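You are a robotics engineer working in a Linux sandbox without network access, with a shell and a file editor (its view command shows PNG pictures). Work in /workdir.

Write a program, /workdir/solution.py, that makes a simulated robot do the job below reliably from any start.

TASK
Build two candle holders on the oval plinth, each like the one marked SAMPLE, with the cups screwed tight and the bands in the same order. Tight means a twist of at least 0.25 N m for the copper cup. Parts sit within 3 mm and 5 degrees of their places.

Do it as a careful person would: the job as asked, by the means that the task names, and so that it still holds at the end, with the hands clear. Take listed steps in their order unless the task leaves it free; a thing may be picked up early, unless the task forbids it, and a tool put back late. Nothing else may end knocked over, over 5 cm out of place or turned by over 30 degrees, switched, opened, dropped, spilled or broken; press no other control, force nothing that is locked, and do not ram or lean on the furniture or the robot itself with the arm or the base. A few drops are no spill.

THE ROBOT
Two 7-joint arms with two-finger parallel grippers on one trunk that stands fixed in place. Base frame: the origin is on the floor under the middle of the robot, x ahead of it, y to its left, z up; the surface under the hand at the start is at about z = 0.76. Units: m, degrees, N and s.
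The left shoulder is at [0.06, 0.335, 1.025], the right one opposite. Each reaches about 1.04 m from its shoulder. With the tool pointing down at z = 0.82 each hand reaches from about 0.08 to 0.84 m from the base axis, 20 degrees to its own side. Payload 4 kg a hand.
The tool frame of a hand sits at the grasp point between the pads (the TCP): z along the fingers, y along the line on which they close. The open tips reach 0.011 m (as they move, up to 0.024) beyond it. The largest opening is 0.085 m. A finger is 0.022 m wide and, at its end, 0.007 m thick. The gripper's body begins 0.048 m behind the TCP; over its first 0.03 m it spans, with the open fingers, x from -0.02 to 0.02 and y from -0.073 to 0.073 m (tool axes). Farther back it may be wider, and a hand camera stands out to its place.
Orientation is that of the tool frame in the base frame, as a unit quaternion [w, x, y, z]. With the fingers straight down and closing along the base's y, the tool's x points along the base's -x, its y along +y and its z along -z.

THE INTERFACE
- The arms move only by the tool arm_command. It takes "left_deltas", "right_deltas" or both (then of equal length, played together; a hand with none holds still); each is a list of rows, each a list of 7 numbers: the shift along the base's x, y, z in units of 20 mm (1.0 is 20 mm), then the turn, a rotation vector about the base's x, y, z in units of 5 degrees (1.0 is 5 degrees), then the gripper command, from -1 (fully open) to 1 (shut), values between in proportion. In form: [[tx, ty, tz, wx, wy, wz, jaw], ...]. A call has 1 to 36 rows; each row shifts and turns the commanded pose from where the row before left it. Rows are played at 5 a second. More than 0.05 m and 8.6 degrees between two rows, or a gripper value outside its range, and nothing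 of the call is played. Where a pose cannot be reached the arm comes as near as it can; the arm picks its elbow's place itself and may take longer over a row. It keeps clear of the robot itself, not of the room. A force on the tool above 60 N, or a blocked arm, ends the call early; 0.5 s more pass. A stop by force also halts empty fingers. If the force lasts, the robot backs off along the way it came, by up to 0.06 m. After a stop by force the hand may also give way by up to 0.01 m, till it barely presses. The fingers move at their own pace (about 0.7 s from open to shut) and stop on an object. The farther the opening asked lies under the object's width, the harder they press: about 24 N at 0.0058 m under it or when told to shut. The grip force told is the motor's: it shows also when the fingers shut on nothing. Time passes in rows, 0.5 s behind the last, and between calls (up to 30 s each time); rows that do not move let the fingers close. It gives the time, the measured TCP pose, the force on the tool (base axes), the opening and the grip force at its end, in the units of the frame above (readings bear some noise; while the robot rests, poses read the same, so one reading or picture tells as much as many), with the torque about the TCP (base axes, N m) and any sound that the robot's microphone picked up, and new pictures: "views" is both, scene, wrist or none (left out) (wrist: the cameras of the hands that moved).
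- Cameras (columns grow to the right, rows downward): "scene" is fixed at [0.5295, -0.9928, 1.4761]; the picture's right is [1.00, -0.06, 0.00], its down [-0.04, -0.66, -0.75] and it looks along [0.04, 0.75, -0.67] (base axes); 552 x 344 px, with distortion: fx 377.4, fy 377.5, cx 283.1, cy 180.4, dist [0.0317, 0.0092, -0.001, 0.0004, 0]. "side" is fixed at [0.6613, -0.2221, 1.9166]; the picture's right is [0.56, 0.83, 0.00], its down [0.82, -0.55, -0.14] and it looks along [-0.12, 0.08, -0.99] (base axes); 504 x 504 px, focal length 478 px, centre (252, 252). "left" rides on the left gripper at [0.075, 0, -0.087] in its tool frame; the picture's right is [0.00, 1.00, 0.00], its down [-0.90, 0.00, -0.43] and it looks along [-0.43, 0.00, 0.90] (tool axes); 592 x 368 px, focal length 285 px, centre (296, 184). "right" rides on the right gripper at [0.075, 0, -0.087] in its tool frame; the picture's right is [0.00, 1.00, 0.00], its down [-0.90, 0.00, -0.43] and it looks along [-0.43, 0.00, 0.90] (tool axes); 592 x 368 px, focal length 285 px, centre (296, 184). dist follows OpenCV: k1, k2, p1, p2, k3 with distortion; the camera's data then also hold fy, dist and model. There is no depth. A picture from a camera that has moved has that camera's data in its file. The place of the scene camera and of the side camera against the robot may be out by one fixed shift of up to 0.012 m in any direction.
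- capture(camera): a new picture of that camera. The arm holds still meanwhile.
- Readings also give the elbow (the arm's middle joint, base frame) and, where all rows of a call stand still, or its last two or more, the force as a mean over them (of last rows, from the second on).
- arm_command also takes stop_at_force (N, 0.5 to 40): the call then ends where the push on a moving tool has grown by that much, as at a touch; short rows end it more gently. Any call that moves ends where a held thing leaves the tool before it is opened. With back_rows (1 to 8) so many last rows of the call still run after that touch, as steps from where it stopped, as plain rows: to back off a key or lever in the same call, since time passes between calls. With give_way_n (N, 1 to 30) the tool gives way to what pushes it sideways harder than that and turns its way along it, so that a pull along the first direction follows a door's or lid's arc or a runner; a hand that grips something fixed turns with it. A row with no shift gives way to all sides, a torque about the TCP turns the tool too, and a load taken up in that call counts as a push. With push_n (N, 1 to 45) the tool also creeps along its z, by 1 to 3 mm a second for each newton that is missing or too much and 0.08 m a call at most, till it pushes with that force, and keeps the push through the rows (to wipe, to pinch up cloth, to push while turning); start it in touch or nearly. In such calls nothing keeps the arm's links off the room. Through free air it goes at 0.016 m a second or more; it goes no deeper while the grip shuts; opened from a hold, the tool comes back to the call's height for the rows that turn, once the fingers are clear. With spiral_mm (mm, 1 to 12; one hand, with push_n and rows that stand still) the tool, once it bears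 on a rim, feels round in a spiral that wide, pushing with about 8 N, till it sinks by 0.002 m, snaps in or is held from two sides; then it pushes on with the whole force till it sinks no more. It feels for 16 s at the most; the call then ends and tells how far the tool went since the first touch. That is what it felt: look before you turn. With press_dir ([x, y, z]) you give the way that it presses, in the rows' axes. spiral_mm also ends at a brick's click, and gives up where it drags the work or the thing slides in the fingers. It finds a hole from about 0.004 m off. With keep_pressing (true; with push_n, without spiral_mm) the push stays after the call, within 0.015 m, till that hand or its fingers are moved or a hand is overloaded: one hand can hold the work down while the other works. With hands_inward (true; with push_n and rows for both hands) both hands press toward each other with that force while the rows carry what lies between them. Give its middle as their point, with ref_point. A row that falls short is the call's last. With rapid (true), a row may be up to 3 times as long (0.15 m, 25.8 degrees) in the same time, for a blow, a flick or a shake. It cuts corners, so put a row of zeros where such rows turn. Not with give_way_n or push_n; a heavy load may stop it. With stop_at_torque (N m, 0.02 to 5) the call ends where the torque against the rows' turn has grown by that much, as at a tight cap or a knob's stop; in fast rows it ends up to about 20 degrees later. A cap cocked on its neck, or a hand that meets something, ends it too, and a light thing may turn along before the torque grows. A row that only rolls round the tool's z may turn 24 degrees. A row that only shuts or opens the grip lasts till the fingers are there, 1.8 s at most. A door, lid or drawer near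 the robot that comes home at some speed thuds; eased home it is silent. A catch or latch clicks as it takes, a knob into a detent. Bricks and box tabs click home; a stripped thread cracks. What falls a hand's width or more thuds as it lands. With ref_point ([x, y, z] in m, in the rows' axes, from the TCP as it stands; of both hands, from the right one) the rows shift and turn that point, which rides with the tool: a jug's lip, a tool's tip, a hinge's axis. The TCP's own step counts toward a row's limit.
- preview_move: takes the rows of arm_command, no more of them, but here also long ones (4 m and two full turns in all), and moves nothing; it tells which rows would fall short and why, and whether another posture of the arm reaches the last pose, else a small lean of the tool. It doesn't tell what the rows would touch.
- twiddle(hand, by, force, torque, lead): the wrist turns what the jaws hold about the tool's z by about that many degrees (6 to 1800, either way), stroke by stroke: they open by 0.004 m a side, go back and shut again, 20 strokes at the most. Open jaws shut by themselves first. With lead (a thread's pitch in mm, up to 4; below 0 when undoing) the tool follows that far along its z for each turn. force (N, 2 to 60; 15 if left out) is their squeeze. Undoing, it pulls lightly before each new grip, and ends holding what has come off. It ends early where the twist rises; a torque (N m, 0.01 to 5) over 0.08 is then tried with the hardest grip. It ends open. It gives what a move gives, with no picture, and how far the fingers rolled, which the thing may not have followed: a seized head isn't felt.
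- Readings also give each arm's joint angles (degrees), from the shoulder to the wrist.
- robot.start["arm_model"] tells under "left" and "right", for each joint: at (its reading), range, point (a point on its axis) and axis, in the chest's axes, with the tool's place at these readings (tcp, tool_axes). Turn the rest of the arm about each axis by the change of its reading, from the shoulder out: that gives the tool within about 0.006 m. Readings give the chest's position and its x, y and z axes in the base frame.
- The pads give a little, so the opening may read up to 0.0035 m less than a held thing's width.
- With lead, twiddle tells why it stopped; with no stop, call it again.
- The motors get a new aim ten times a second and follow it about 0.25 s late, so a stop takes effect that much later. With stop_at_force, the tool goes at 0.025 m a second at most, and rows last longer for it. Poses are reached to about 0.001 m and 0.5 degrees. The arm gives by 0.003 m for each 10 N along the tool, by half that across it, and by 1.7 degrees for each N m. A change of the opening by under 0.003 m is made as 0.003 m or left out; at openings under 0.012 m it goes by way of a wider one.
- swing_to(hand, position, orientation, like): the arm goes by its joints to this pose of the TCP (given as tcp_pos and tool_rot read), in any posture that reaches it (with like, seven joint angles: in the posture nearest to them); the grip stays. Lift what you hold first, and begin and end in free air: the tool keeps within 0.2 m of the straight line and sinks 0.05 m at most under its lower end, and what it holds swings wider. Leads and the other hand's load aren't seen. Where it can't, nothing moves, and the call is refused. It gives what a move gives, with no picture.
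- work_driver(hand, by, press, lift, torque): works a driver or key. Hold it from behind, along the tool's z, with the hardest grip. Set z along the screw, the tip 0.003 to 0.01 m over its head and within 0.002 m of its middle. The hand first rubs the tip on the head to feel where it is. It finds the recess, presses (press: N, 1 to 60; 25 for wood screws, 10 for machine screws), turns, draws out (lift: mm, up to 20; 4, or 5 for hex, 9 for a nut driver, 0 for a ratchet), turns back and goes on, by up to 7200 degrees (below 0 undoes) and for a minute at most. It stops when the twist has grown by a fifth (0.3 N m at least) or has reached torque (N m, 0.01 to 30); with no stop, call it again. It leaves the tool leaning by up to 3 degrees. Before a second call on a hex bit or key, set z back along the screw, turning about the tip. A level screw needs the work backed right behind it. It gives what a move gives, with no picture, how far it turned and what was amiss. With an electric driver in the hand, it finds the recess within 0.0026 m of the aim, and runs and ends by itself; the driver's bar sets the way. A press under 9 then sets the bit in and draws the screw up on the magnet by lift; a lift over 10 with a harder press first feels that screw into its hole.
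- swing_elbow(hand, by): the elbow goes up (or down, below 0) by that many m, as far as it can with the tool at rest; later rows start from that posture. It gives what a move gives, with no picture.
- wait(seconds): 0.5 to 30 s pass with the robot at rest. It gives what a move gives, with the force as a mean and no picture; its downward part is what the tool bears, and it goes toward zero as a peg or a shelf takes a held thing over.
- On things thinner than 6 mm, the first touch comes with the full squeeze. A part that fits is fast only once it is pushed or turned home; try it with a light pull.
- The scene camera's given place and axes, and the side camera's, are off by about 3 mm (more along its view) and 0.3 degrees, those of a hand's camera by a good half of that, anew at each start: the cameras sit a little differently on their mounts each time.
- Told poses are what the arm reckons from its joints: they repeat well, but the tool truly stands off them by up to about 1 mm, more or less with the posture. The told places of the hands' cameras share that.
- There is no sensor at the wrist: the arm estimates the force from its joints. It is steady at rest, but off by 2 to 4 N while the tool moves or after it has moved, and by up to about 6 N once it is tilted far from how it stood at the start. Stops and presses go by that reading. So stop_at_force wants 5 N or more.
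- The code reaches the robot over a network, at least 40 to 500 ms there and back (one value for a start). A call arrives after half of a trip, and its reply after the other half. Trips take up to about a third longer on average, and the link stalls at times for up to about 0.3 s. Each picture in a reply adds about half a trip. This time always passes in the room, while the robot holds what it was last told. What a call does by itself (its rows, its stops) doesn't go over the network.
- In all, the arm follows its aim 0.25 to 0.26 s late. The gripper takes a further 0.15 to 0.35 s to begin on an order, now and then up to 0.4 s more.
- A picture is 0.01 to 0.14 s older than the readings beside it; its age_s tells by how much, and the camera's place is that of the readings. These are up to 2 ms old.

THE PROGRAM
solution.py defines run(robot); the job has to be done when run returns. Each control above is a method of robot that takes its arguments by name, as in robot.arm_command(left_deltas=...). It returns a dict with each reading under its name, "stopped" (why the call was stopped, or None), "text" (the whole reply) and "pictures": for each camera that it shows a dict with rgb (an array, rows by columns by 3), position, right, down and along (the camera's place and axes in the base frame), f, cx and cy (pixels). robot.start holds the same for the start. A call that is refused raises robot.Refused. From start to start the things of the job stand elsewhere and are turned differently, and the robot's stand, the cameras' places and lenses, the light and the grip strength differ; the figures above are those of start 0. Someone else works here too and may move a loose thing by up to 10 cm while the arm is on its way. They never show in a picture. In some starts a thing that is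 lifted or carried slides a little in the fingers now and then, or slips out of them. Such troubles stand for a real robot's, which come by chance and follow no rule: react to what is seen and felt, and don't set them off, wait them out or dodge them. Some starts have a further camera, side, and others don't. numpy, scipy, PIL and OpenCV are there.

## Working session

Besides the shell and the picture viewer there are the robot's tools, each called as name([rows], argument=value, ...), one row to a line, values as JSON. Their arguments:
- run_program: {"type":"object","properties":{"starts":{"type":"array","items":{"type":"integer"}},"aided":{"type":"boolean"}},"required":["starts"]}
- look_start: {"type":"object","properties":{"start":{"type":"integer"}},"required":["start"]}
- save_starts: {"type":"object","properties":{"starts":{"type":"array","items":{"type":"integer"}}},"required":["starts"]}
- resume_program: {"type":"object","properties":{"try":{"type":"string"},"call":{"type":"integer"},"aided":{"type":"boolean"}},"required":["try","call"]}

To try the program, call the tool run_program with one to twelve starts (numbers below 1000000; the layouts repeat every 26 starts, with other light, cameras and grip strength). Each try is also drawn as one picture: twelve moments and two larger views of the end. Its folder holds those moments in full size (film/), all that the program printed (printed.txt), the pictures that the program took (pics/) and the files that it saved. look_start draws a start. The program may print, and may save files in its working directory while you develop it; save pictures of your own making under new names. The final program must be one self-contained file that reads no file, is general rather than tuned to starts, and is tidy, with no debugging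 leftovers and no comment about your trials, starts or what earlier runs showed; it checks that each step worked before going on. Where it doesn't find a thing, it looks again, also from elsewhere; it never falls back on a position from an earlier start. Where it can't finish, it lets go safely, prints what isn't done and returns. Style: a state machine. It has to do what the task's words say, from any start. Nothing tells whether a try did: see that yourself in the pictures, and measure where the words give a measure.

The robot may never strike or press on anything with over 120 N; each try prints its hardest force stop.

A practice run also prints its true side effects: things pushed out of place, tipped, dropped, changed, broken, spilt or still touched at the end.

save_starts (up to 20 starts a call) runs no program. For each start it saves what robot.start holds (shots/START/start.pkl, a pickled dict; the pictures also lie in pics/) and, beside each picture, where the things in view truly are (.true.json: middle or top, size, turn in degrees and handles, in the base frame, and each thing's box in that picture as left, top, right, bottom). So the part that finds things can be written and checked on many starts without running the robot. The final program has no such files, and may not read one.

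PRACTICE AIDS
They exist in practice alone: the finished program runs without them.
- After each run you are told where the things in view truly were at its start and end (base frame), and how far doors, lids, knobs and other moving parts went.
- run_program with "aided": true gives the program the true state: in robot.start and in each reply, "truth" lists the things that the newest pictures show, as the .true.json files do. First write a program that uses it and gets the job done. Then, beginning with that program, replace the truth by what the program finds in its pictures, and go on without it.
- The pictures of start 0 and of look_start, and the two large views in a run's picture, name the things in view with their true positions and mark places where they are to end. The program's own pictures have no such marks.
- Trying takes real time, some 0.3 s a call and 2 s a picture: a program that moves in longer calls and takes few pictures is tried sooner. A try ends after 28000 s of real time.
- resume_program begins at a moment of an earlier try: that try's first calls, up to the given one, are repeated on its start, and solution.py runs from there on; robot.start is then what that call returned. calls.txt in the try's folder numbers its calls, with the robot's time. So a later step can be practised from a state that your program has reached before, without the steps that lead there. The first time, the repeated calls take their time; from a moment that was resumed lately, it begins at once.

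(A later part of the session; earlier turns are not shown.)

run_program(starts=[3020,3024,3003,3006,3000,3001,3005,3009,3011,3014,3017,3022])

```text
start 3020: the program ran to its end; ended at 1385 s after 462 calls; force stops 0; side effects: none; picture: runs/029_start3020/film.png
truly, at the start (base frame, m): oval plinth middle [0.691, 0.033, 0.794], turned -179.0 degrees; domed foot middle [0.667, 0.33, 0.77], turned -10.0 degrees; crystal bead middle [0.55, 0.024, 0.771], turned -41.0 degrees; silver rhinestone band middle [0.735, 0.479, 0.769], turned -157.0 degrees; black rhinestone band middle [0.679, 0.152, 0.769], turned 75.0 degrees; pink rhinestone band middle [0.609, 0.443, 0.769], turned 69.0 degrees; silver rhinestone band middle [0.586, 0.324, 0.769], turned 176.0 degrees; pink flameless candle middle [0.584, 0.153, 0.788], turned -162.0 degrees; domed foot middle [0.768, -0.071, 0.77], turned 173.0 degrees; crystal bead middle [0.672, -0.313, 0.771], turned 56.0 degrees; silver rhinestone band middle [0.524, -0.149, 0.769], turned -91.0 degrees; black rhinestone band middle [0.664, -0.091, 0.769], turned 28.0 degrees; pink rhinestone band middle [0.516, -0.063, 0.769], turned -157.0 degrees; silver rhinestone band middle [0.581, -0.262, 0.769], turned -81.0 degrees; pink flameless candle middle [0.63, -0.186, 0.788], turned 175.0 degrees; copper cup middle [0.786, 0.306, 0.787], turned -134.0 degrees
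truly, at the end (base frame, m): oval plinth middle [0.699, 0.043, 0.794], turned 166.0 degrees; domed foot middle [0.752, 0.029, 0.786], turned -94.0 degrees; crystal bead middle [0.752, 0.029, 0.807], turned -94.0 degrees; silver rhinestone band middle [0.644, 0.056, 0.863], turned 164.0 degrees; black rhinestone band middle [0.644, 0.056, 0.881], turned 98.0 degrees; pink rhinestone band middle [0.754, 0.029, 0.899], turned 91.0 degrees; silver rhinestone band middle [0.753, 0.029, 0.917], turned 94.0 degrees; pink flameless candle middle [0.644, 0.056, 0.943], turned 142.0 degrees; domed foot middle [0.645, 0.055, 0.786], turned 130.0 degrees; crystal bead middle [0.645, 0.056, 0.807], turned 104.0 degrees; silver rhinestone band middle [0.644, 0.056, 0.917], turned -117.0 degrees; black rhinestone band middle [0.753, 0.029, 0.881], turned 65.0 degrees; pink rhinestone band middle [0.645, 0.056, 0.899], turned -136.0 degrees; silver rhinestone band middle [0.754, 0.029, 0.863], turned -79.0 degrees; pink flameless candle middle [0.752, 0.029, 0.943], turned -164.0 degrees; copper cup middle [0.753, 0.029, 0.874], turned 78.0 degrees
The sample's bands, from below: silver, black, pink, silver
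The cup is tight after 1551 degrees, with a twist of 0.60 N m.
The cup is tight after 1471 degrees, with a twist of 0.68 N m.
Both holders are built.

start 3024: the program ran to its end; ended at 990 s after 351 calls; force stops 0; side effects: none; picture: runs/029_start3024/film.png
truly, at the start (base frame, m): oval plinth middle [0.59, 0.093, 0.794], turned 83.0 degrees; domed foot middle [0.646, 0.252, 0.77], turned 87.0 degrees; crystal bead middle [0.718, 0.247, 0.771], turned -56.0 degrees; silver rhinestone band middle [0.517, 0.351, 0.769], turned 10.0 degrees; black rhinestone band middle [0.702, 0.137, 0.769], turned 47.0 degrees; pink rhinestone band middle [0.566, 0.262, 0.769], turned 98.0 degrees; silver rhinestone band middle [0.604, 0.39, 0.769], turned 101.0 degrees; pink flameless candle middle [0.675, 0.45, 0.788], turned -47.0 degrees; domed foot middle [0.675, -0.117, 0.77], turned -175.0 degrees; crystal bead middle [0.542, -0.083, 0.771], turned 45.0 degrees; silver rhinestone band middle [0.614, -0.311, 0.769], turned -96.0 degrees; black rhinestone band middle [0.521, -0.209, 0.769], turned -71.0 degrees; pink rhinestone band middle [0.711, -0.231, 0.769], turned -112.0 degrees; silver rhinestone band middle [0.582, -0.406, 0.769], turned 149.0 degrees; pink flameless candle middle [0.606, -0.212, 0.788], turned 62.0 degrees; copper cup middle [0.706, 0.357, 0.816], turned -84.0 degrees
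truly, at the end (base frame, m): oval plinth middle [0.591, 0.094, 0.794], turned 82.0 degrees; domed foot middle [0.598, 0.149, 0.786], turned 82.0 degrees; crystal bead middle [0.597, 0.149, 0.807], turned -76.0 degrees; silver rhinestone band middle [0.598, 0.149, 0.917], turned -10.0 degrees; black rhinestone band middle [0.598, 0.15, 0.881], turned 41.0 degrees; pink rhinestone band middle [0.598, 0.149, 0.899], turned 93.0 degrees; silver rhinestone band middle [0.598, 0.149, 0.863], turned 83.0 degrees; pink flameless candle middle [0.598, 0.149, 0.943], turned -81.0 degrees; domed foot middle [0.583, 0.039, 0.786], turned -108.0 degrees; crystal bead middle [0.583, 0.039, 0.807], turned 49.0 degrees; silver rhinestone band middle [0.583, 0.039, 0.917], turned -63.0 degrees; black rhinestone band middle [0.584, 0.039, 0.881], turned -49.0 degrees; pink rhinestone band middle [0.583, 0.038, 0.899], turned -92.0 degrees; silver rhinestone band middle [0.583, 0.038, 0.863], turned -161.0 degrees; pink flameless candle middle [0.583, 0.039, 0.943], turned 127.0 degrees; copper cup middle [0.598, 0.149, 0.874], turned -132.0 degrees
The sample's bands, from below: silver, black, pink, silver
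The cup is tight after 1475 degrees, with a twist of 0.49 N m.
The cup is tight after 1476 degrees, with a twist of 0.52 N m.
Both holders are built.

start 3003: the program ran to its end; ended at 1056 s after 352 calls; force stops 0; side effects: none; picture: runs/029_start3003/film.png
truly, at the start (base frame, m): oval plinth middle [0.614, -0.059, 0.794], turned -87.0 degrees; domed foot middle [0.634, 0.172, 0.77], turned 150.0 degrees; crystal bead middle [0.414, -0.065, 0.771], turned -131.0 degrees; silver rhinestone band middle [0.431, 0.332, 0.769], turned -33.0 degrees; black rhinestone band middle [0.625, 0.311, 0.769], turned -47.0 degrees; pink rhinestone band middle [0.517, 0.222, 0.769], turned -117.0 degrees; silver rhinestone band middle [0.551, 0.431, 0.769], turned 91.0 degrees; pink flameless candle middle [0.526, -0.038, 0.788], turned -62.0 degrees; domed foot middle [0.487, -0.315, 0.77], turned -2.0 degrees; crystal bead middle [0.508, -0.114, 0.771], turned 58.0 degrees; silver rhinestone band middle [0.589, -0.438, 0.769], turned 108.0 degrees; black rhinestone band middle [0.457, -0.187, 0.769], turned -99.0 degrees; pink rhinestone band middle [0.655, -0.213, 0.769], turned -84.0 degrees; silver rhinestone band middle [0.489, -0.449, 0.769], turned -8.0 degrees; pink flameless candle middle [0.636, -0.299, 0.788], turned 65.0 degrees; copper cup middle [0.511, 0.091, 0.787], turned 83.0 degrees
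truly, at the end (base frame, m): oval plinth middle [0.615, -0.06, 0.794], turned -88.0 degrees; domed foot middle [0.613, -0.005, 0.786], turned 134.0 degrees; silver rhinestone band middle [0.612, -0.005, 0.917], turned -65.0 degrees; black rhinestone band middle [0.612, -0.005, 0.881], turned -80.0 degrees; pink rhinestone band middle [0.613, -0.004, 0.899], turned -132.0 degrees; silver rhinestone band middle [0.612, -0.004, 0.863], turned 49.0 degrees; pink flameless candle middle [0.612, -0.004, 0.943], turned -121.0 degrees; domed foot middle [0.617, -0.116, 0.786], turned 5.0 degrees; crystal bead middle [0.617, -0.115, 0.807], turned 51.0 degrees; silver rhinestone band middle [0.616, -0.116, 0.917], turned 144.0 degrees; black rhinestone band middle [0.617, -0.116, 0.881], turned -91.0 degrees; pink rhinestone band middle [0.617, -0.117, 0.899], turned -47.0 degrees; silver rhinestone band middle [0.617, -0.117, 0.863], turned 31.0 degrees; pink flameless candle middle [0.616, -0.117, 0.943], turned 86.0 degrees; copper cup middle [0.612, -0.004, 0.874], turned 25.0 degrees; copper cup middle [0.617, -0.116, 0.874], turned 172.0 degrees
The sample's bands, from below: silver, black, pink, silver
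The cup is tight after 1466 degrees, with a twist of 0.64 N m.
The cup is tight after 1469 degrees, with a twist of 0.63 N m.
Both holders are built.

start 3006: the program ran to its end; ended at 1223 s after 445 calls; force stops 0; side effects: none; picture: runs/029_start3006/film.png
truly, at the start (base frame, m): oval plinth middle [0.682, -0.15, 0.794], turned -88.0 degrees; domed foot middle [0.625, 0.0, 0.77], turned -97.0 degrees; crystal bead middle [0.64, 0.076, 0.771], turned 75.0 degrees; silver rhinestone band middle [0.642, 0.265, 0.769], turned -25.0 degrees; black rhinestone band middle [0.757, 0.107, 0.769], turned -172.0 degrees; pink rhinestone band middle [0.559, -0.137, 0.769], turned 40.0 degrees; silver rhinestone band middle [0.603, 0.161, 0.769], turned 171.0 degrees; pink flameless candle middle [0.748, 0.002, 0.788], turned 20.0 degrees; domed foot middle [0.558, -0.379, 0.77], turned -85.0 degrees; crystal bead middle [0.639, -0.296, 0.771], turned -26.0 degrees; silver rhinestone band middle [0.716, -0.483, 0.769], turned 119.0 degrees; black rhinestone band middle [0.555, -0.243, 0.769], turned -174.0 degrees; pink rhinestone band middle [0.751, -0.311, 0.769], turned -98.0 degrees; silver rhinestone band middle [0.621, -0.513, 0.769], turned -179.0 degrees; pink flameless candle middle [0.764, -0.159, 0.788], turned 174.0 degrees; copper cup middle [0.769, 0.228, 0.787], turned 8.0 degrees
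truly, at the end (base frame, m): oval plinth middle [0.682, -0.15, 0.794], turned -89.0 degrees; domed foot middle [0.681, -0.095, 0.786], turned -107.0 degrees; crystal bead middle [0.681, -0.095, 0.807], turned 63.0 degrees; silver rhinestone band middle [0.681, -0.094, 0.863], turned -108.0 degrees; black rhinestone band middle [0.681, -0.093, 0.881], turned -162.0 degrees; pink rhinestone band middle [0.681, -0.094, 0.899], turned 92.0 degrees; silver rhinestone band middle [0.681, -0.094, 0.917], turned 145.0 degrees; pink flameless candle middle [0.683, -0.207, 0.943], turned 16.0 degrees; domed foot middle [0.684, -0.205, 0.786], turned -75.0 degrees; crystal bead middle [0.684, -0.206, 0.807], turned -19.0 degrees; silver rhinestone band middle [0.683, -0.206, 0.917], turned 70.0 degrees; black rhinestone band middle [0.684, -0.206, 0.881], turned -147.0 degrees; pink rhinestone band middle [0.683, -0.206, 0.899], turned -85.0 degrees; silver rhinestone band middle [0.683, -0.206, 0.863], turned -159.0 degrees; pink flameless candle middle [0.681, -0.094, 0.943], turned -80.0 degrees; copper cup middle [0.681, -0.094, 0.874], turned 114.0 degrees
The sample's bands, from below: silver, black, pink, silver
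set_down: the right arm was stopped: stopped in row 6 (right hand): the held thing left the tool; the commanded pose is now the measured one
A candle is found at [ 0.733 -0.251  0.777], tilted by 90 degrees.
The cup is tight after 1486 degrees, with a twist of 0.39 N m.
The cup is tight after 1477 degrees, with a twist of 0.37 N m.
Both holders are built.

start 3000: the program ran to its end; ended at 1634 s after 409 calls; force stops 0; side effects: none; picture: runs/029_start3000/film.png
truly, at the start (base frame, m): oval plinth middle [0.701, -0.13, 0.794], turned -79.0 degrees; domed foot middle [0.612, 0.111, 0.77], turned -33.0 degrees; crystal bead middle [0.702, 0.262, 0.771], turned -92.0 degrees; silver rhinestone band middle [0.587, 0.213, 0.769], turned -65.0 degrees; black rhinestone band middle [0.546, -0.037, 0.769], turned -4.0 degrees; pink rhinestone band middle [0.591, 0.337, 0.769], turned -126.0 degrees; silver rhinestone band middle [0.731, 0.084, 0.769], turned 170.0 degrees; pink flameless candle middle [0.623, 0.019, 0.788], turned 91.0 degrees; domed foot middle [0.571, -0.293, 0.77], turned -101.0 degrees; crystal bead middle [0.567, -0.374, 0.771], turned 70.0 degrees; silver rhinestone band middle [0.69, -0.509, 0.769], turned -90.0 degrees; black rhinestone band middle [0.754, -0.308, 0.769], turned 72.0 degrees; pink rhinestone band middle [0.559, -0.166, 0.769], turned 66.0 degrees; silver rhinestone band middle [0.554, -0.508, 0.769], turned 126.0 degrees; pink flameless candle middle [0.675, -0.286, 0.788], turned -130.0 degrees; copper cup middle [0.727, 0.196, 0.787], turned 1.0 degrees
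truly, at the end (base frame, m): oval plinth middle [0.702, -0.129, 0.794], turned -78.0 degrees; domed foot middle [0.691, -0.075, 0.786], turned -55.0 degrees; crystal bead middle [0.692, -0.074, 0.807], turned -50.0 degrees; silver rhinestone band middle [0.587, 0.213, 0.769], turned -65.0 degrees; black rhinestone band middle [0.507, -0.027, 0.769], turned -12.0 degrees; pink rhinestone band middle [0.591, 0.337, 0.769], turned -126.0 degrees; silver rhinestone band middle [0.744, 0.066, 0.769], turned 165.0 degrees; pink flameless candle middle [0.62, 0.049, 0.788], turned 106.0 degrees; domed foot middle [0.713, -0.182, 0.786], turned -118.0 degrees; crystal bead middle [0.714, -0.182, 0.807], turned 85.0 degrees; silver rhinestone band middle [0.713, -0.183, 0.917], turned -62.0 degrees; black rhinestone band middle [0.714, -0.184, 0.881], turned 86.0 degrees; pink rhinestone band middle [0.713, -0.184, 0.899], turned 124.0 degrees; silver rhinestone band middle [0.713, -0.184, 0.863], turned 109.0 degrees; pink flameless candle middle [0.713, -0.182, 0.943], turned -145.0 degrees; copper cup middle [0.108, -0.195, 0.073], turned 148.0 degrees
A cup is found at [ 0.738 -0.415  0.787], tilted by 93 degrees.
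The sample's bands, from below: silver, black, pink, silver
The cup is tight after 1469 degrees, with a twist of 0.58 N m.
set_down: the left arm was stopped: stopped in row 14 (left hand): the held thing left the tool; the commanded pose is now the measured one
A cup is found at [0.699 0.138 0.787], tilted by 93 degrees.
line_up: the right arm was stopped: stopped in row 14 (right hand): the held thing left the tool; the commanded pose is now the measured one
Can't find a cup that can be taken.
Not done: cup on holder 1.
Not done: silver band on holder 1.
Not done: black band on holder 1.
Not done: pink band on holder 1.
Not done: silver band on holder 1.
Not done: candle on holder 1.

start 3001: the program ran to its end; ended at 1333 s after 469 calls; force stops 0; side effects: none; picture: runs/029_start3001/film.png
truly, at the start (base frame, m): oval plinth middle [0.626, -0.013, 0.794], turned -1.0 degrees; domed foot middle [0.77, 0.248, 0.77], turned -103.0 degrees; crystal bead middle [0.539, 0.176, 0.771], turned 87.0 degrees; silver rhinestone band middle [0.678, 0.188, 0.769], turned -17.0 degrees; black rhinestone band middle [0.635, 0.302, 0.769], turned -159.0 degrees; pink rhinestone band middle [0.542, 0.266, 0.769], turned 82.0 degrees; silver rhinestone band middle [0.733, 0.347, 0.769], turned -5.0 degrees; pink flameless candle middle [0.583, 0.399, 0.788], turned 170.0 degrees; domed foot middle [0.69, -0.12, 0.77], turned 139.0 degrees; crystal bead middle [0.684, 0.115, 0.771], turned 0.0 degrees; silver rhinestone band middle [0.594, -0.345, 0.769], turned 144.0 degrees; black rhinestone band middle [0.55, -0.117, 0.769], turned -88.0 degrees; pink rhinestone band middle [0.57, 0.09, 0.769], turned -163.0 degrees; silver rhinestone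 band middle [0.655, -0.217, 0.769], turned -92.0 degrees; pink flameless candle middle [0.573, -0.217, 0.788], turned 140.0 degrees; copper cup middle [0.72, 0.478, 0.787], turned 6.0 degrees
truly, at the end (base frame, m): oval plinth middle [0.627, -0.012, 0.794], turned -1.0 degrees; domed foot middle [0.572, -0.012, 0.786], turned -138.0 degrees; crystal bead middle [0.572, -0.011, 0.807], turned 69.0 degrees; silver rhinestone band middle [0.571, -0.012, 0.917], turned -54.0 degrees; black rhinestone band middle [0.571, -0.012, 0.881], turned 163.0 degrees; pink rhinestone band middle [0.571, -0.012, 0.899], turned 63.0 degrees; silver rhinestone band middle [0.571, -0.011, 0.863], turned -41.0 degrees; pink flameless candle middle [0.571, -0.013, 0.943], turned 136.0 degrees; domed foot middle [0.683, -0.014, 0.786], turned 152.0 degrees; crystal bead middle [0.682, -0.013, 0.807], turned -14.0 degrees; silver rhinestone band middle [0.683, -0.013, 0.863], turned -122.0 degrees; black rhinestone band middle [0.683, -0.013, 0.881], turned -104.0 degrees; pink rhinestone band middle [0.684, -0.013, 0.899], turned 175.0 degrees; silver rhinestone band middle [0.683, -0.014, 0.917], turned -31.0 degrees; pink flameless candle middle [0.683, -0.014, 0.943], turned -148.0 degrees; copper cup middle [0.571, -0.012, 0.874], turned 64.0 degrees
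The sample's bands, from below: silver, black, pink, silver
line_up: the left arm was stopped: stopped in row 11 (left hand): the held thing left the tool; the commanded pose is now the measured one
A foot is found at [0.682 0.178 0.78 ], tilted by 26 degrees.
The cup is tight after 1501 degrees, with a twist of 0.39 N m.
The cup is tight after 1485 degrees, with a twist of 0.37 N m.
Both holders are built.

start 3005: the program ran to its end; ended at 1151 s after 386 calls; force stops 0; side effects: none; picture: runs/029_start3005/film.png
truly, at the start (base frame, m): oval plinth middle [0.717, -0.144, 0.794], turned -94.0 degrees; domed foot middle [0.647, 0.062, 0.77], turned -32.0 degrees; crystal bead middle [0.559, 0.116, 0.771], turned 20.0 degrees; silver rhinestone band middle [0.55, -0.093, 0.769], turned 39.0 degrees; black rhinestone band middle [0.735, 0.019, 0.769], turned -87.0 degrees; pink rhinestone band middle [0.567, 0.311, 0.769], turned -148.0 degrees; silver rhinestone band middle [0.717, 0.296, 0.769], turned -101.0 degrees; pink flameless candle middle [0.764, 0.11, 0.788], turned -117.0 degrees; domed foot middle [0.695, -0.53, 0.77], turned -92.0 degrees; crystal bead middle [0.665, -0.283, 0.771], turned -80.0 degrees; silver rhinestone band middle [0.635, -0.394, 0.769], turned 148.0 degrees; black rhinestone band middle [0.75, -0.297, 0.769], turned 95.0 degrees; pink rhinestone band middle [0.583, -0.213, 0.769], turned -150.0 degrees; silver rhinestone band middle [0.616, -0.487, 0.769], turned -1.0 degrees; pink flameless candle middle [0.541, -0.38, 0.788], turned -58.0 degrees; copper cup middle [0.662, 0.194, 0.787], turned 67.0 degrees
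truly, at the end (base frame, m): oval plinth middle [0.719, -0.143, 0.794], turned -94.0 degrees; domed foot middle [0.722, -0.088, 0.786], turned -42.0 degrees; crystal bead middle [0.722, -0.087, 0.807], turned -5.0 degrees; silver rhinestone band middle [0.722, -0.087, 0.917], turned 89.0 degrees; black rhinestone band middle [0.722, -0.087, 0.881], turned -97.0 degrees; pink rhinestone band middle [0.722, -0.087, 0.899], turned 118.0 degrees; silver rhinestone band middle [0.722, -0.087, 0.863], turned -44.0 degrees; pink flameless candle middle [0.722, -0.086, 0.943], turned -125.0 degrees; domed foot middle [0.715, -0.198, 0.786], turned -64.0 degrees; crystal bead middle [0.715, -0.198, 0.807], turned -52.0 degrees; silver rhinestone band middle [0.715, -0.199, 0.917], turned 114.0 degrees; black rhinestone band middle [0.715, -0.2, 0.881], turned 65.0 degrees; pink rhinestone band middle [0.715, -0.199, 0.899], turned -94.0 degrees; silver rhinestone band middle [0.715, -0.199, 0.863], turned -22.0 degrees; pink flameless candle middle [0.715, -0.198, 0.943], turned -75.0 degrees; copper cup middle [0.715, -0.199, 0.874], turned 34.0 degrees
The sample's bands, from below: silver, black, pink, silver
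The cup is tight after 1471 degrees, with a twist of 0.53 N m.
The cup is tight after 1469 degrees, with a twist of 0.67 N m.
Both holders are built.

start 3009: the program ran to its end; ended at 1238 s after 447 calls; force stops 0; side effects: none; picture: runs/029_start3009/film.png
truly, at the start (base frame, m): oval plinth middle [0.729, -0.03, 0.794], turned -94.0 degrees; domed foot middle [0.642, 0.174, 0.77], turned 142.0 degrees; crystal bead middle [0.609, -0.038, 0.771], turned 0.0 degrees; silver rhinestone band middle [0.541, 0.224, 0.769], turned 59.0 degrees; black rhinestone band middle [0.752, 0.12, 0.769], turned -90.0 degrees; pink rhinestone band middle [0.747, 0.23, 0.769], turned -145.0 degrees; silver rhinestone band middle [0.687, 0.344, 0.769], turned -155.0 degrees; pink flameless candle middle [0.585, 0.033, 0.788], turned -80.0 degrees; domed foot middle [0.66, -0.421, 0.77], turned -143.0 degrees; crystal bead middle [0.544, -0.341, 0.771], turned 45.0 degrees; silver rhinestone band middle [0.637, -0.293, 0.769], turned -166.0 degrees; black rhinestone band middle [0.567, -0.202, 0.769], turned -85.0 degrees; pink rhinestone band middle [0.728, -0.184, 0.769], turned -105.0 degrees; silver rhinestone band middle [0.754, -0.425, 0.769], turned -15.0 degrees; pink flameless candle middle [0.639, -0.191, 0.788], turned -102.0 degrees; copper cup middle [0.582, 0.362, 0.787], turned 81.0 degrees
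truly, at the end (base frame, m): oval plinth middle [0.731, -0.03, 0.794], turned -95.0 degrees; domed foot middle [0.735, 0.026, 0.786], turned 177.0 degrees; silver rhinestone band middle [0.735, 0.026, 0.917], turned 72.0 degrees; black rhinestone band middle [0.736, 0.026, 0.881], turned -55.0 degrees; pink rhinestone band middle [0.735, 0.026, 0.899], turned -155.0 degrees; silver rhinestone band middle [0.736, 0.026, 0.863], turned 149.0 degrees; pink flameless candle middle [0.735, 0.027, 0.943], turned -29.0 degrees; domed foot middle [0.726, -0.085, 0.786], turned -78.0 degrees; crystal bead middle [0.726, -0.085, 0.807], turned -87.0 degrees; silver rhinestone band middle [0.726, -0.086, 0.917], turned -102.0 degrees; black rhinestone band middle [0.727, -0.086, 0.881], turned -20.0 degrees; pink rhinestone band middle [0.726, -0.087, 0.899], turned -127.0 degrees; silver rhinestone band middle [0.727, -0.086, 0.863], turned 21.0 degrees; pink flameless candle middle [0.726, -0.086, 0.943], turned -126.0 degrees; copper cup middle [0.736, 0.026, 0.874], turned 108.0 degrees; copper cup middle [0.726, -0.086, 0.874], turned -104.0 degrees
The sample's bands, from below: silver, black, pink, silver
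The cup is tight after 1468 degrees, with a twist of 0.54 N m.
The cup is tight after 1468 degrees, with a twist of 0.59 N m.
Both holders are built.

start 3011: the program ran to its end; ended at 1046 s after 350 calls; force stops 0; side effects: none; picture: runs/029_start3011/film.png
truly, at the start (base frame, m): oval plinth middle [0.61, -0.115, 0.794], turned -92.0 degrees; domed foot middle [0.621, 0.17, 0.77], turned 20.0 degrees; crystal bead middle [0.509, -0.018, 0.771], turned -36.0 degrees; silver rhinestone band middle [0.6, 0.367, 0.769], turned -144.0 degrees; black rhinestone band middle [0.618, 0.033, 0.769], turned -91.0 degrees; pink rhinestone band middle [0.502, 0.14, 0.769], turned -154.0 degrees; silver rhinestone band middle [0.489, 0.357, 0.769], turned -141.0 degrees; pink flameless candle middle [0.494, -0.107, 0.788], turned 25.0 degrees; domed foot middle [0.637, -0.323, 0.77], turned 79.0 degrees; crystal bead middle [0.541, -0.271, 0.771], turned 36.0 degrees; silver rhinestone band middle [0.455, -0.386, 0.769], turned -76.0 degrees; black rhinestone band middle [0.553, -0.491, 0.769], turned 69.0 degrees; pink rhinestone band middle [0.505, -0.184, 0.769], turned 0.0 degrees; silver rhinestone band middle [0.458, -0.475, 0.769], turned -9.0 degrees; pink flameless candle middle [0.469, -0.279, 0.788], turned 73.0 degrees; copper cup middle [0.55, 0.248, 0.787], turned -175.0 degrees
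truly, at the end (base frame, m): oval plinth middle [0.613, -0.115, 0.794], turned -92.0 degrees; domed foot middle [0.615, -0.06, 0.786], turned 14.0 degrees; crystal bead middle [0.615, -0.06, 0.807], turned -42.0 degrees; silver rhinestone band middle [0.615, -0.059, 0.863], turned 120.0 degrees; black rhinestone band middle [0.611, -0.172, 0.881], turned 16.0 degrees; pink rhinestone band middle [0.615, -0.06, 0.899], turned -170.0 degrees; silver rhinestone band middle [0.615, -0.059, 0.917], turned 95.0 degrees; pink flameless candle middle [0.616, -0.059, 0.943], turned -8.0 degrees; domed foot middle [0.611, -0.17, 0.786], turned 137.0 degrees; crystal bead middle [0.61, -0.171, 0.807], turned 116.0 degrees; silver rhinestone band middle [0.61, -0.171, 0.917], turned -62.0 degrees; black rhinestone band middle [0.614, -0.059, 0.881], turned 157.0 degrees; pink rhinestone band middle [0.611, -0.171, 0.899], turned -104.0 degrees; silver rhinestone band middle [0.61, -0.172, 0.863], turned 66.0 degrees; pink flameless candle middle [0.611, -0.171, 0.943], turned 74.0 degrees; copper cup middle [0.611, -0.171, 0.874], turned -83.0 degrees
The sample's bands, from below: silver, black, pink, silver
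The cup is tight after 1472 degrees, with a twist of 0.71 N m.
The cup is tight after 1476 degrees, with a twist of 0.69 N m.
Both holders are built.

start 3014: the program ran to its end; ended at 1159 s after 392 calls; force stops 0; side effects: none; picture: runs/029_start3014/film.png
truly, at the start (base frame, m): oval plinth middle [0.64, -0.045, 0.794], turned -90.0 degrees; domed foot middle [0.572, 0.181, 0.77], turned 84.0 degrees; crystal bead middle [0.696, 0.111, 0.771], turned 154.0 degrees; silver rhinestone band middle [0.574, 0.321, 0.769], turned 101.0 degrees; black rhinestone band middle [0.694, 0.229, 0.769], turned -167.0 degrees; pink rhinestone band middle [0.506, 0.094, 0.769], turned 102.0 degrees; silver rhinestone band middle [0.627, 0.418, 0.769], turned 127.0 degrees; pink flameless candle middle [0.503, 0.238, 0.788], turned 9.0 degrees; domed foot middle [0.617, -0.309, 0.77], turned -54.0 degrees; crystal bead middle [0.623, -0.215, 0.771], turned 151.0 degrees; silver rhinestone band middle [0.697, -0.192, 0.769], turned -179.0 degrees; black rhinestone band middle [0.477, -0.132, 0.769], turned -66.0 degrees; pink rhinestone band middle [0.524, -0.339, 0.769], turned 96.0 degrees; silver rhinestone band middle [0.537, -0.429, 0.769], turned 16.0 degrees; pink flameless candle middle [0.692, -0.444, 0.788], turned -77.0 degrees; copper cup middle [0.529, -0.011, 0.787], turned -177.0 degrees
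truly, at the end (base frame, m): oval plinth middle [0.64, -0.045, 0.794], turned -91.0 degrees; domed foot middle [0.641, 0.01, 0.786], turned 70.0 degrees; crystal bead middle [0.64, 0.01, 0.807], turned 140.0 degrees; silver rhinestone band middle [0.641, 0.01, 0.917], turned 11.0 degrees; black rhinestone band middle [0.641, 0.011, 0.881], turned -166.0 degrees; pink rhinestone band middle [0.641, 0.011, 0.899], turned 118.0 degrees; silver rhinestone band middle [0.641, 0.011, 0.863], turned 35.0 degrees; pink flameless candle middle [0.64, 0.01, 0.943], turned -5.0 degrees; domed foot middle [0.64, -0.101, 0.786], turned -19.0 degrees; crystal bead middle [0.639, -0.1, 0.807], turned 159.0 degrees; silver rhinestone band middle [0.64, -0.101, 0.917], turned -157.0 degrees; black rhinestone band middle [0.64, -0.101, 0.881], turned -29.0 degrees; pink rhinestone band middle [0.64, -0.101, 0.899], turned 116.0 degrees; silver rhinestone band middle [0.64, -0.101, 0.863], turned 70.0 degrees; pink flameless candle middle [0.64, -0.102, 0.943], turned -40.0 degrees; copper cup middle [0.641, 0.011, 0.874], turned 28.0 degrees
The sample's bands, from below: silver, black, pink, silver
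The cup is tight after 1489 degrees, with a twist of 0.41 N m.
The cup is tight after 1478 degrees, with a twist of 0.44 N m.
Both holders are built.

start 3017: the program ran to its end; ended at 1316 s after 452 calls; force stops 0; side effects: none; picture: runs/029_start3017/film.png
truly, at the start (base frame, m): oval plinth middle [0.64, -0.095, 0.794], turned -90.0 degrees; domed foot middle [0.568, 0.137, 0.77], turned -171.0 degrees; crystal bead middle [0.539, 0.06, 0.771], turned 114.0 degrees; silver rhinestone band middle [0.541, 0.389, 0.769], turned 79.0 degrees; black rhinestone band middle [0.593, 0.273, 0.769], turned 162.0 degrees; pink rhinestone band middle [0.522, -0.044, 0.769], turned 125.0 degrees; silver rhinestone band middle [0.498, 0.253, 0.769], turned 56.0 degrees; pink flameless candle middle [0.715, -0.134, 0.788], turned 170.0 degrees; domed foot middle [0.499, -0.304, 0.77], turned 51.0 degrees; crystal bead middle [0.655, 0.058, 0.771], turned 173.0 degrees; silver rhinestone band middle [0.545, -0.419, 0.769], turned -137.0 degrees; black rhinestone band middle [0.549, -0.151, 0.769], turned 4.0 degrees; pink rhinestone band middle [0.676, -0.271, 0.769], turned -74.0 degrees; silver rhinestone band middle [0.587, -0.247, 0.769], turned 81.0 degrees; pink flameless candle middle [0.593, -0.497, 0.788], turned -4.0 degrees; copper cup middle [0.718, 0.164, 0.787], turned 67.0 degrees
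truly, at the end (base frame, m): oval plinth middle [0.64, -0.097, 0.794], turned -91.0 degrees; domed foot middle [0.641, -0.042, 0.786], turned 171.0 degrees; crystal bead middle [0.641, -0.042, 0.807], turned 98.0 degrees; silver rhinestone band middle [0.64, -0.041, 0.863], turned -28.0 degrees; black rhinestone band middle [0.64, -0.042, 0.881], turned 68.0 degrees; pink rhinestone band middle [0.641, -0.042, 0.899], turned 180.0 degrees; silver rhinestone band middle [0.641, -0.042, 0.917], turned 67.0 degrees; pink flameless candle middle [0.641, -0.042, 0.943], turned 106.0 degrees; domed foot middle [0.64, -0.153, 0.786], turned 66.0 degrees; crystal bead middle [0.64, -0.152, 0.807], turned 176.0 degrees; silver rhinestone band middle [0.64, -0.153, 0.863], turned -91.0 degrees; black rhinestone band middle [0.64, -0.153, 0.881], turned -50.0 degrees; pink rhinestone band middle [0.639, -0.153, 0.899], turned -57.0 degrees; silver rhinestone band middle [0.639, -0.154, 0.917], turned 97.0 degrees; pink flameless candle middle [0.639, -0.153, 0.943], turned 24.0 degrees; copper cup middle [0.641, -0.041, 0.874], turned 139.0 degrees
The sample's bands, from below: silver, black, pink, silver
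pick: the candle is not in the fingers
A candle is found at [ 0.72  -0.199  0.779], tilted by 0 degrees.
The cup is tight after 1476 degrees, with a twist of 0.52 N m.
The cup is tight after 1470 degrees, with a twist of 0.45 N m.
Both holders are built.

start 3022: the program ran to its end; ended at 1168 s after 421 calls; force stops 0; side effects: none; picture: runs/029_start3022/film.png
truly, at the start (base frame, m): oval plinth middle [0.69, -0.095, 0.794], turned -90.0 degrees; domed foot middle [0.562, -0.027, 0.77], turned -101.0 degrees; crystal bead middle [0.585, 0.069, 0.771], turned -170.0 degrees; silver rhinestone band middle [0.539, 0.229, 0.769], turned 169.0 degrees; black rhinestone band middle [0.74, 0.054, 0.769], turned -171.0 degrees; pink rhinestone band middle [0.585, 0.381, 0.769], turned 77.0 degrees; silver rhinestone band middle [0.639, 0.221, 0.769], turned -149.0 degrees; pink flameless candle middle [0.662, 0.069, 0.788], turned 177.0 degrees; domed foot middle [0.55, -0.402, 0.77], turned -148.0 degrees; crystal bead middle [0.566, -0.129, 0.771], turned 152.0 degrees; silver rhinestone band middle [0.663, -0.451, 0.769], turned -11.0 degrees; black rhinestone band middle [0.586, -0.237, 0.769], turned -78.0 degrees; pink rhinestone band middle [0.699, -0.268, 0.769], turned 5.0 degrees; silver rhinestone band middle [0.558, -0.509, 0.769], turned 130.0 degrees; pink flameless candle middle [0.734, -0.338, 0.788], turned -175.0 degrees; copper cup middle [0.755, 0.255, 0.816], turned -86.0 degrees
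truly, at the end (base frame, m): oval plinth middle [0.692, -0.095, 0.794], turned -90.0 degrees; domed foot middle [0.692, -0.04, 0.786], turned -132.0 degrees; crystal bead middle [0.692, -0.04, 0.807], turned 170.0 degrees; silver rhinestone band middle [0.692, -0.039, 0.863], turned 166.0 degrees; black rhinestone band middle [0.692, -0.039, 0.881], turned -141.0 degrees; pink rhinestone band middle [0.692, -0.04, 0.899], turned 106.0 degrees; silver rhinestone band middle [0.691, -0.039, 0.917], turned 152.0 degrees; pink flameless candle middle [0.692, -0.039, 0.943], turned 172.0 degrees; domed foot middle [0.692, -0.15, 0.786], turned -118.0 degrees; crystal bead middle [0.692, -0.15, 0.807], turned 173.0 degrees; silver rhinestone band middle [0.692, -0.151, 0.917], turned 51.0 degrees; black rhinestone band middle [0.692, -0.151, 0.881], turned -140.0 degrees; pink rhinestone band middle [0.693, -0.151, 0.899], turned 37.0 degrees; silver rhinestone band middle [0.692, -0.152, 0.863], turned 118.0 degrees; pink flameless candle middle [0.692, -0.15, 0.943], turned -160.0 degrees; copper cup middle [0.692, -0.039, 0.874], turned -142.0 degrees
The sample's bands, from below: silver, black, pink, silver
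The cup is tight after 1476 degrees, with a twist of 0.41 N m.
The cup is tight after 1470 degrees, with a twist of 0.51 N m.
Both holders are built.
```

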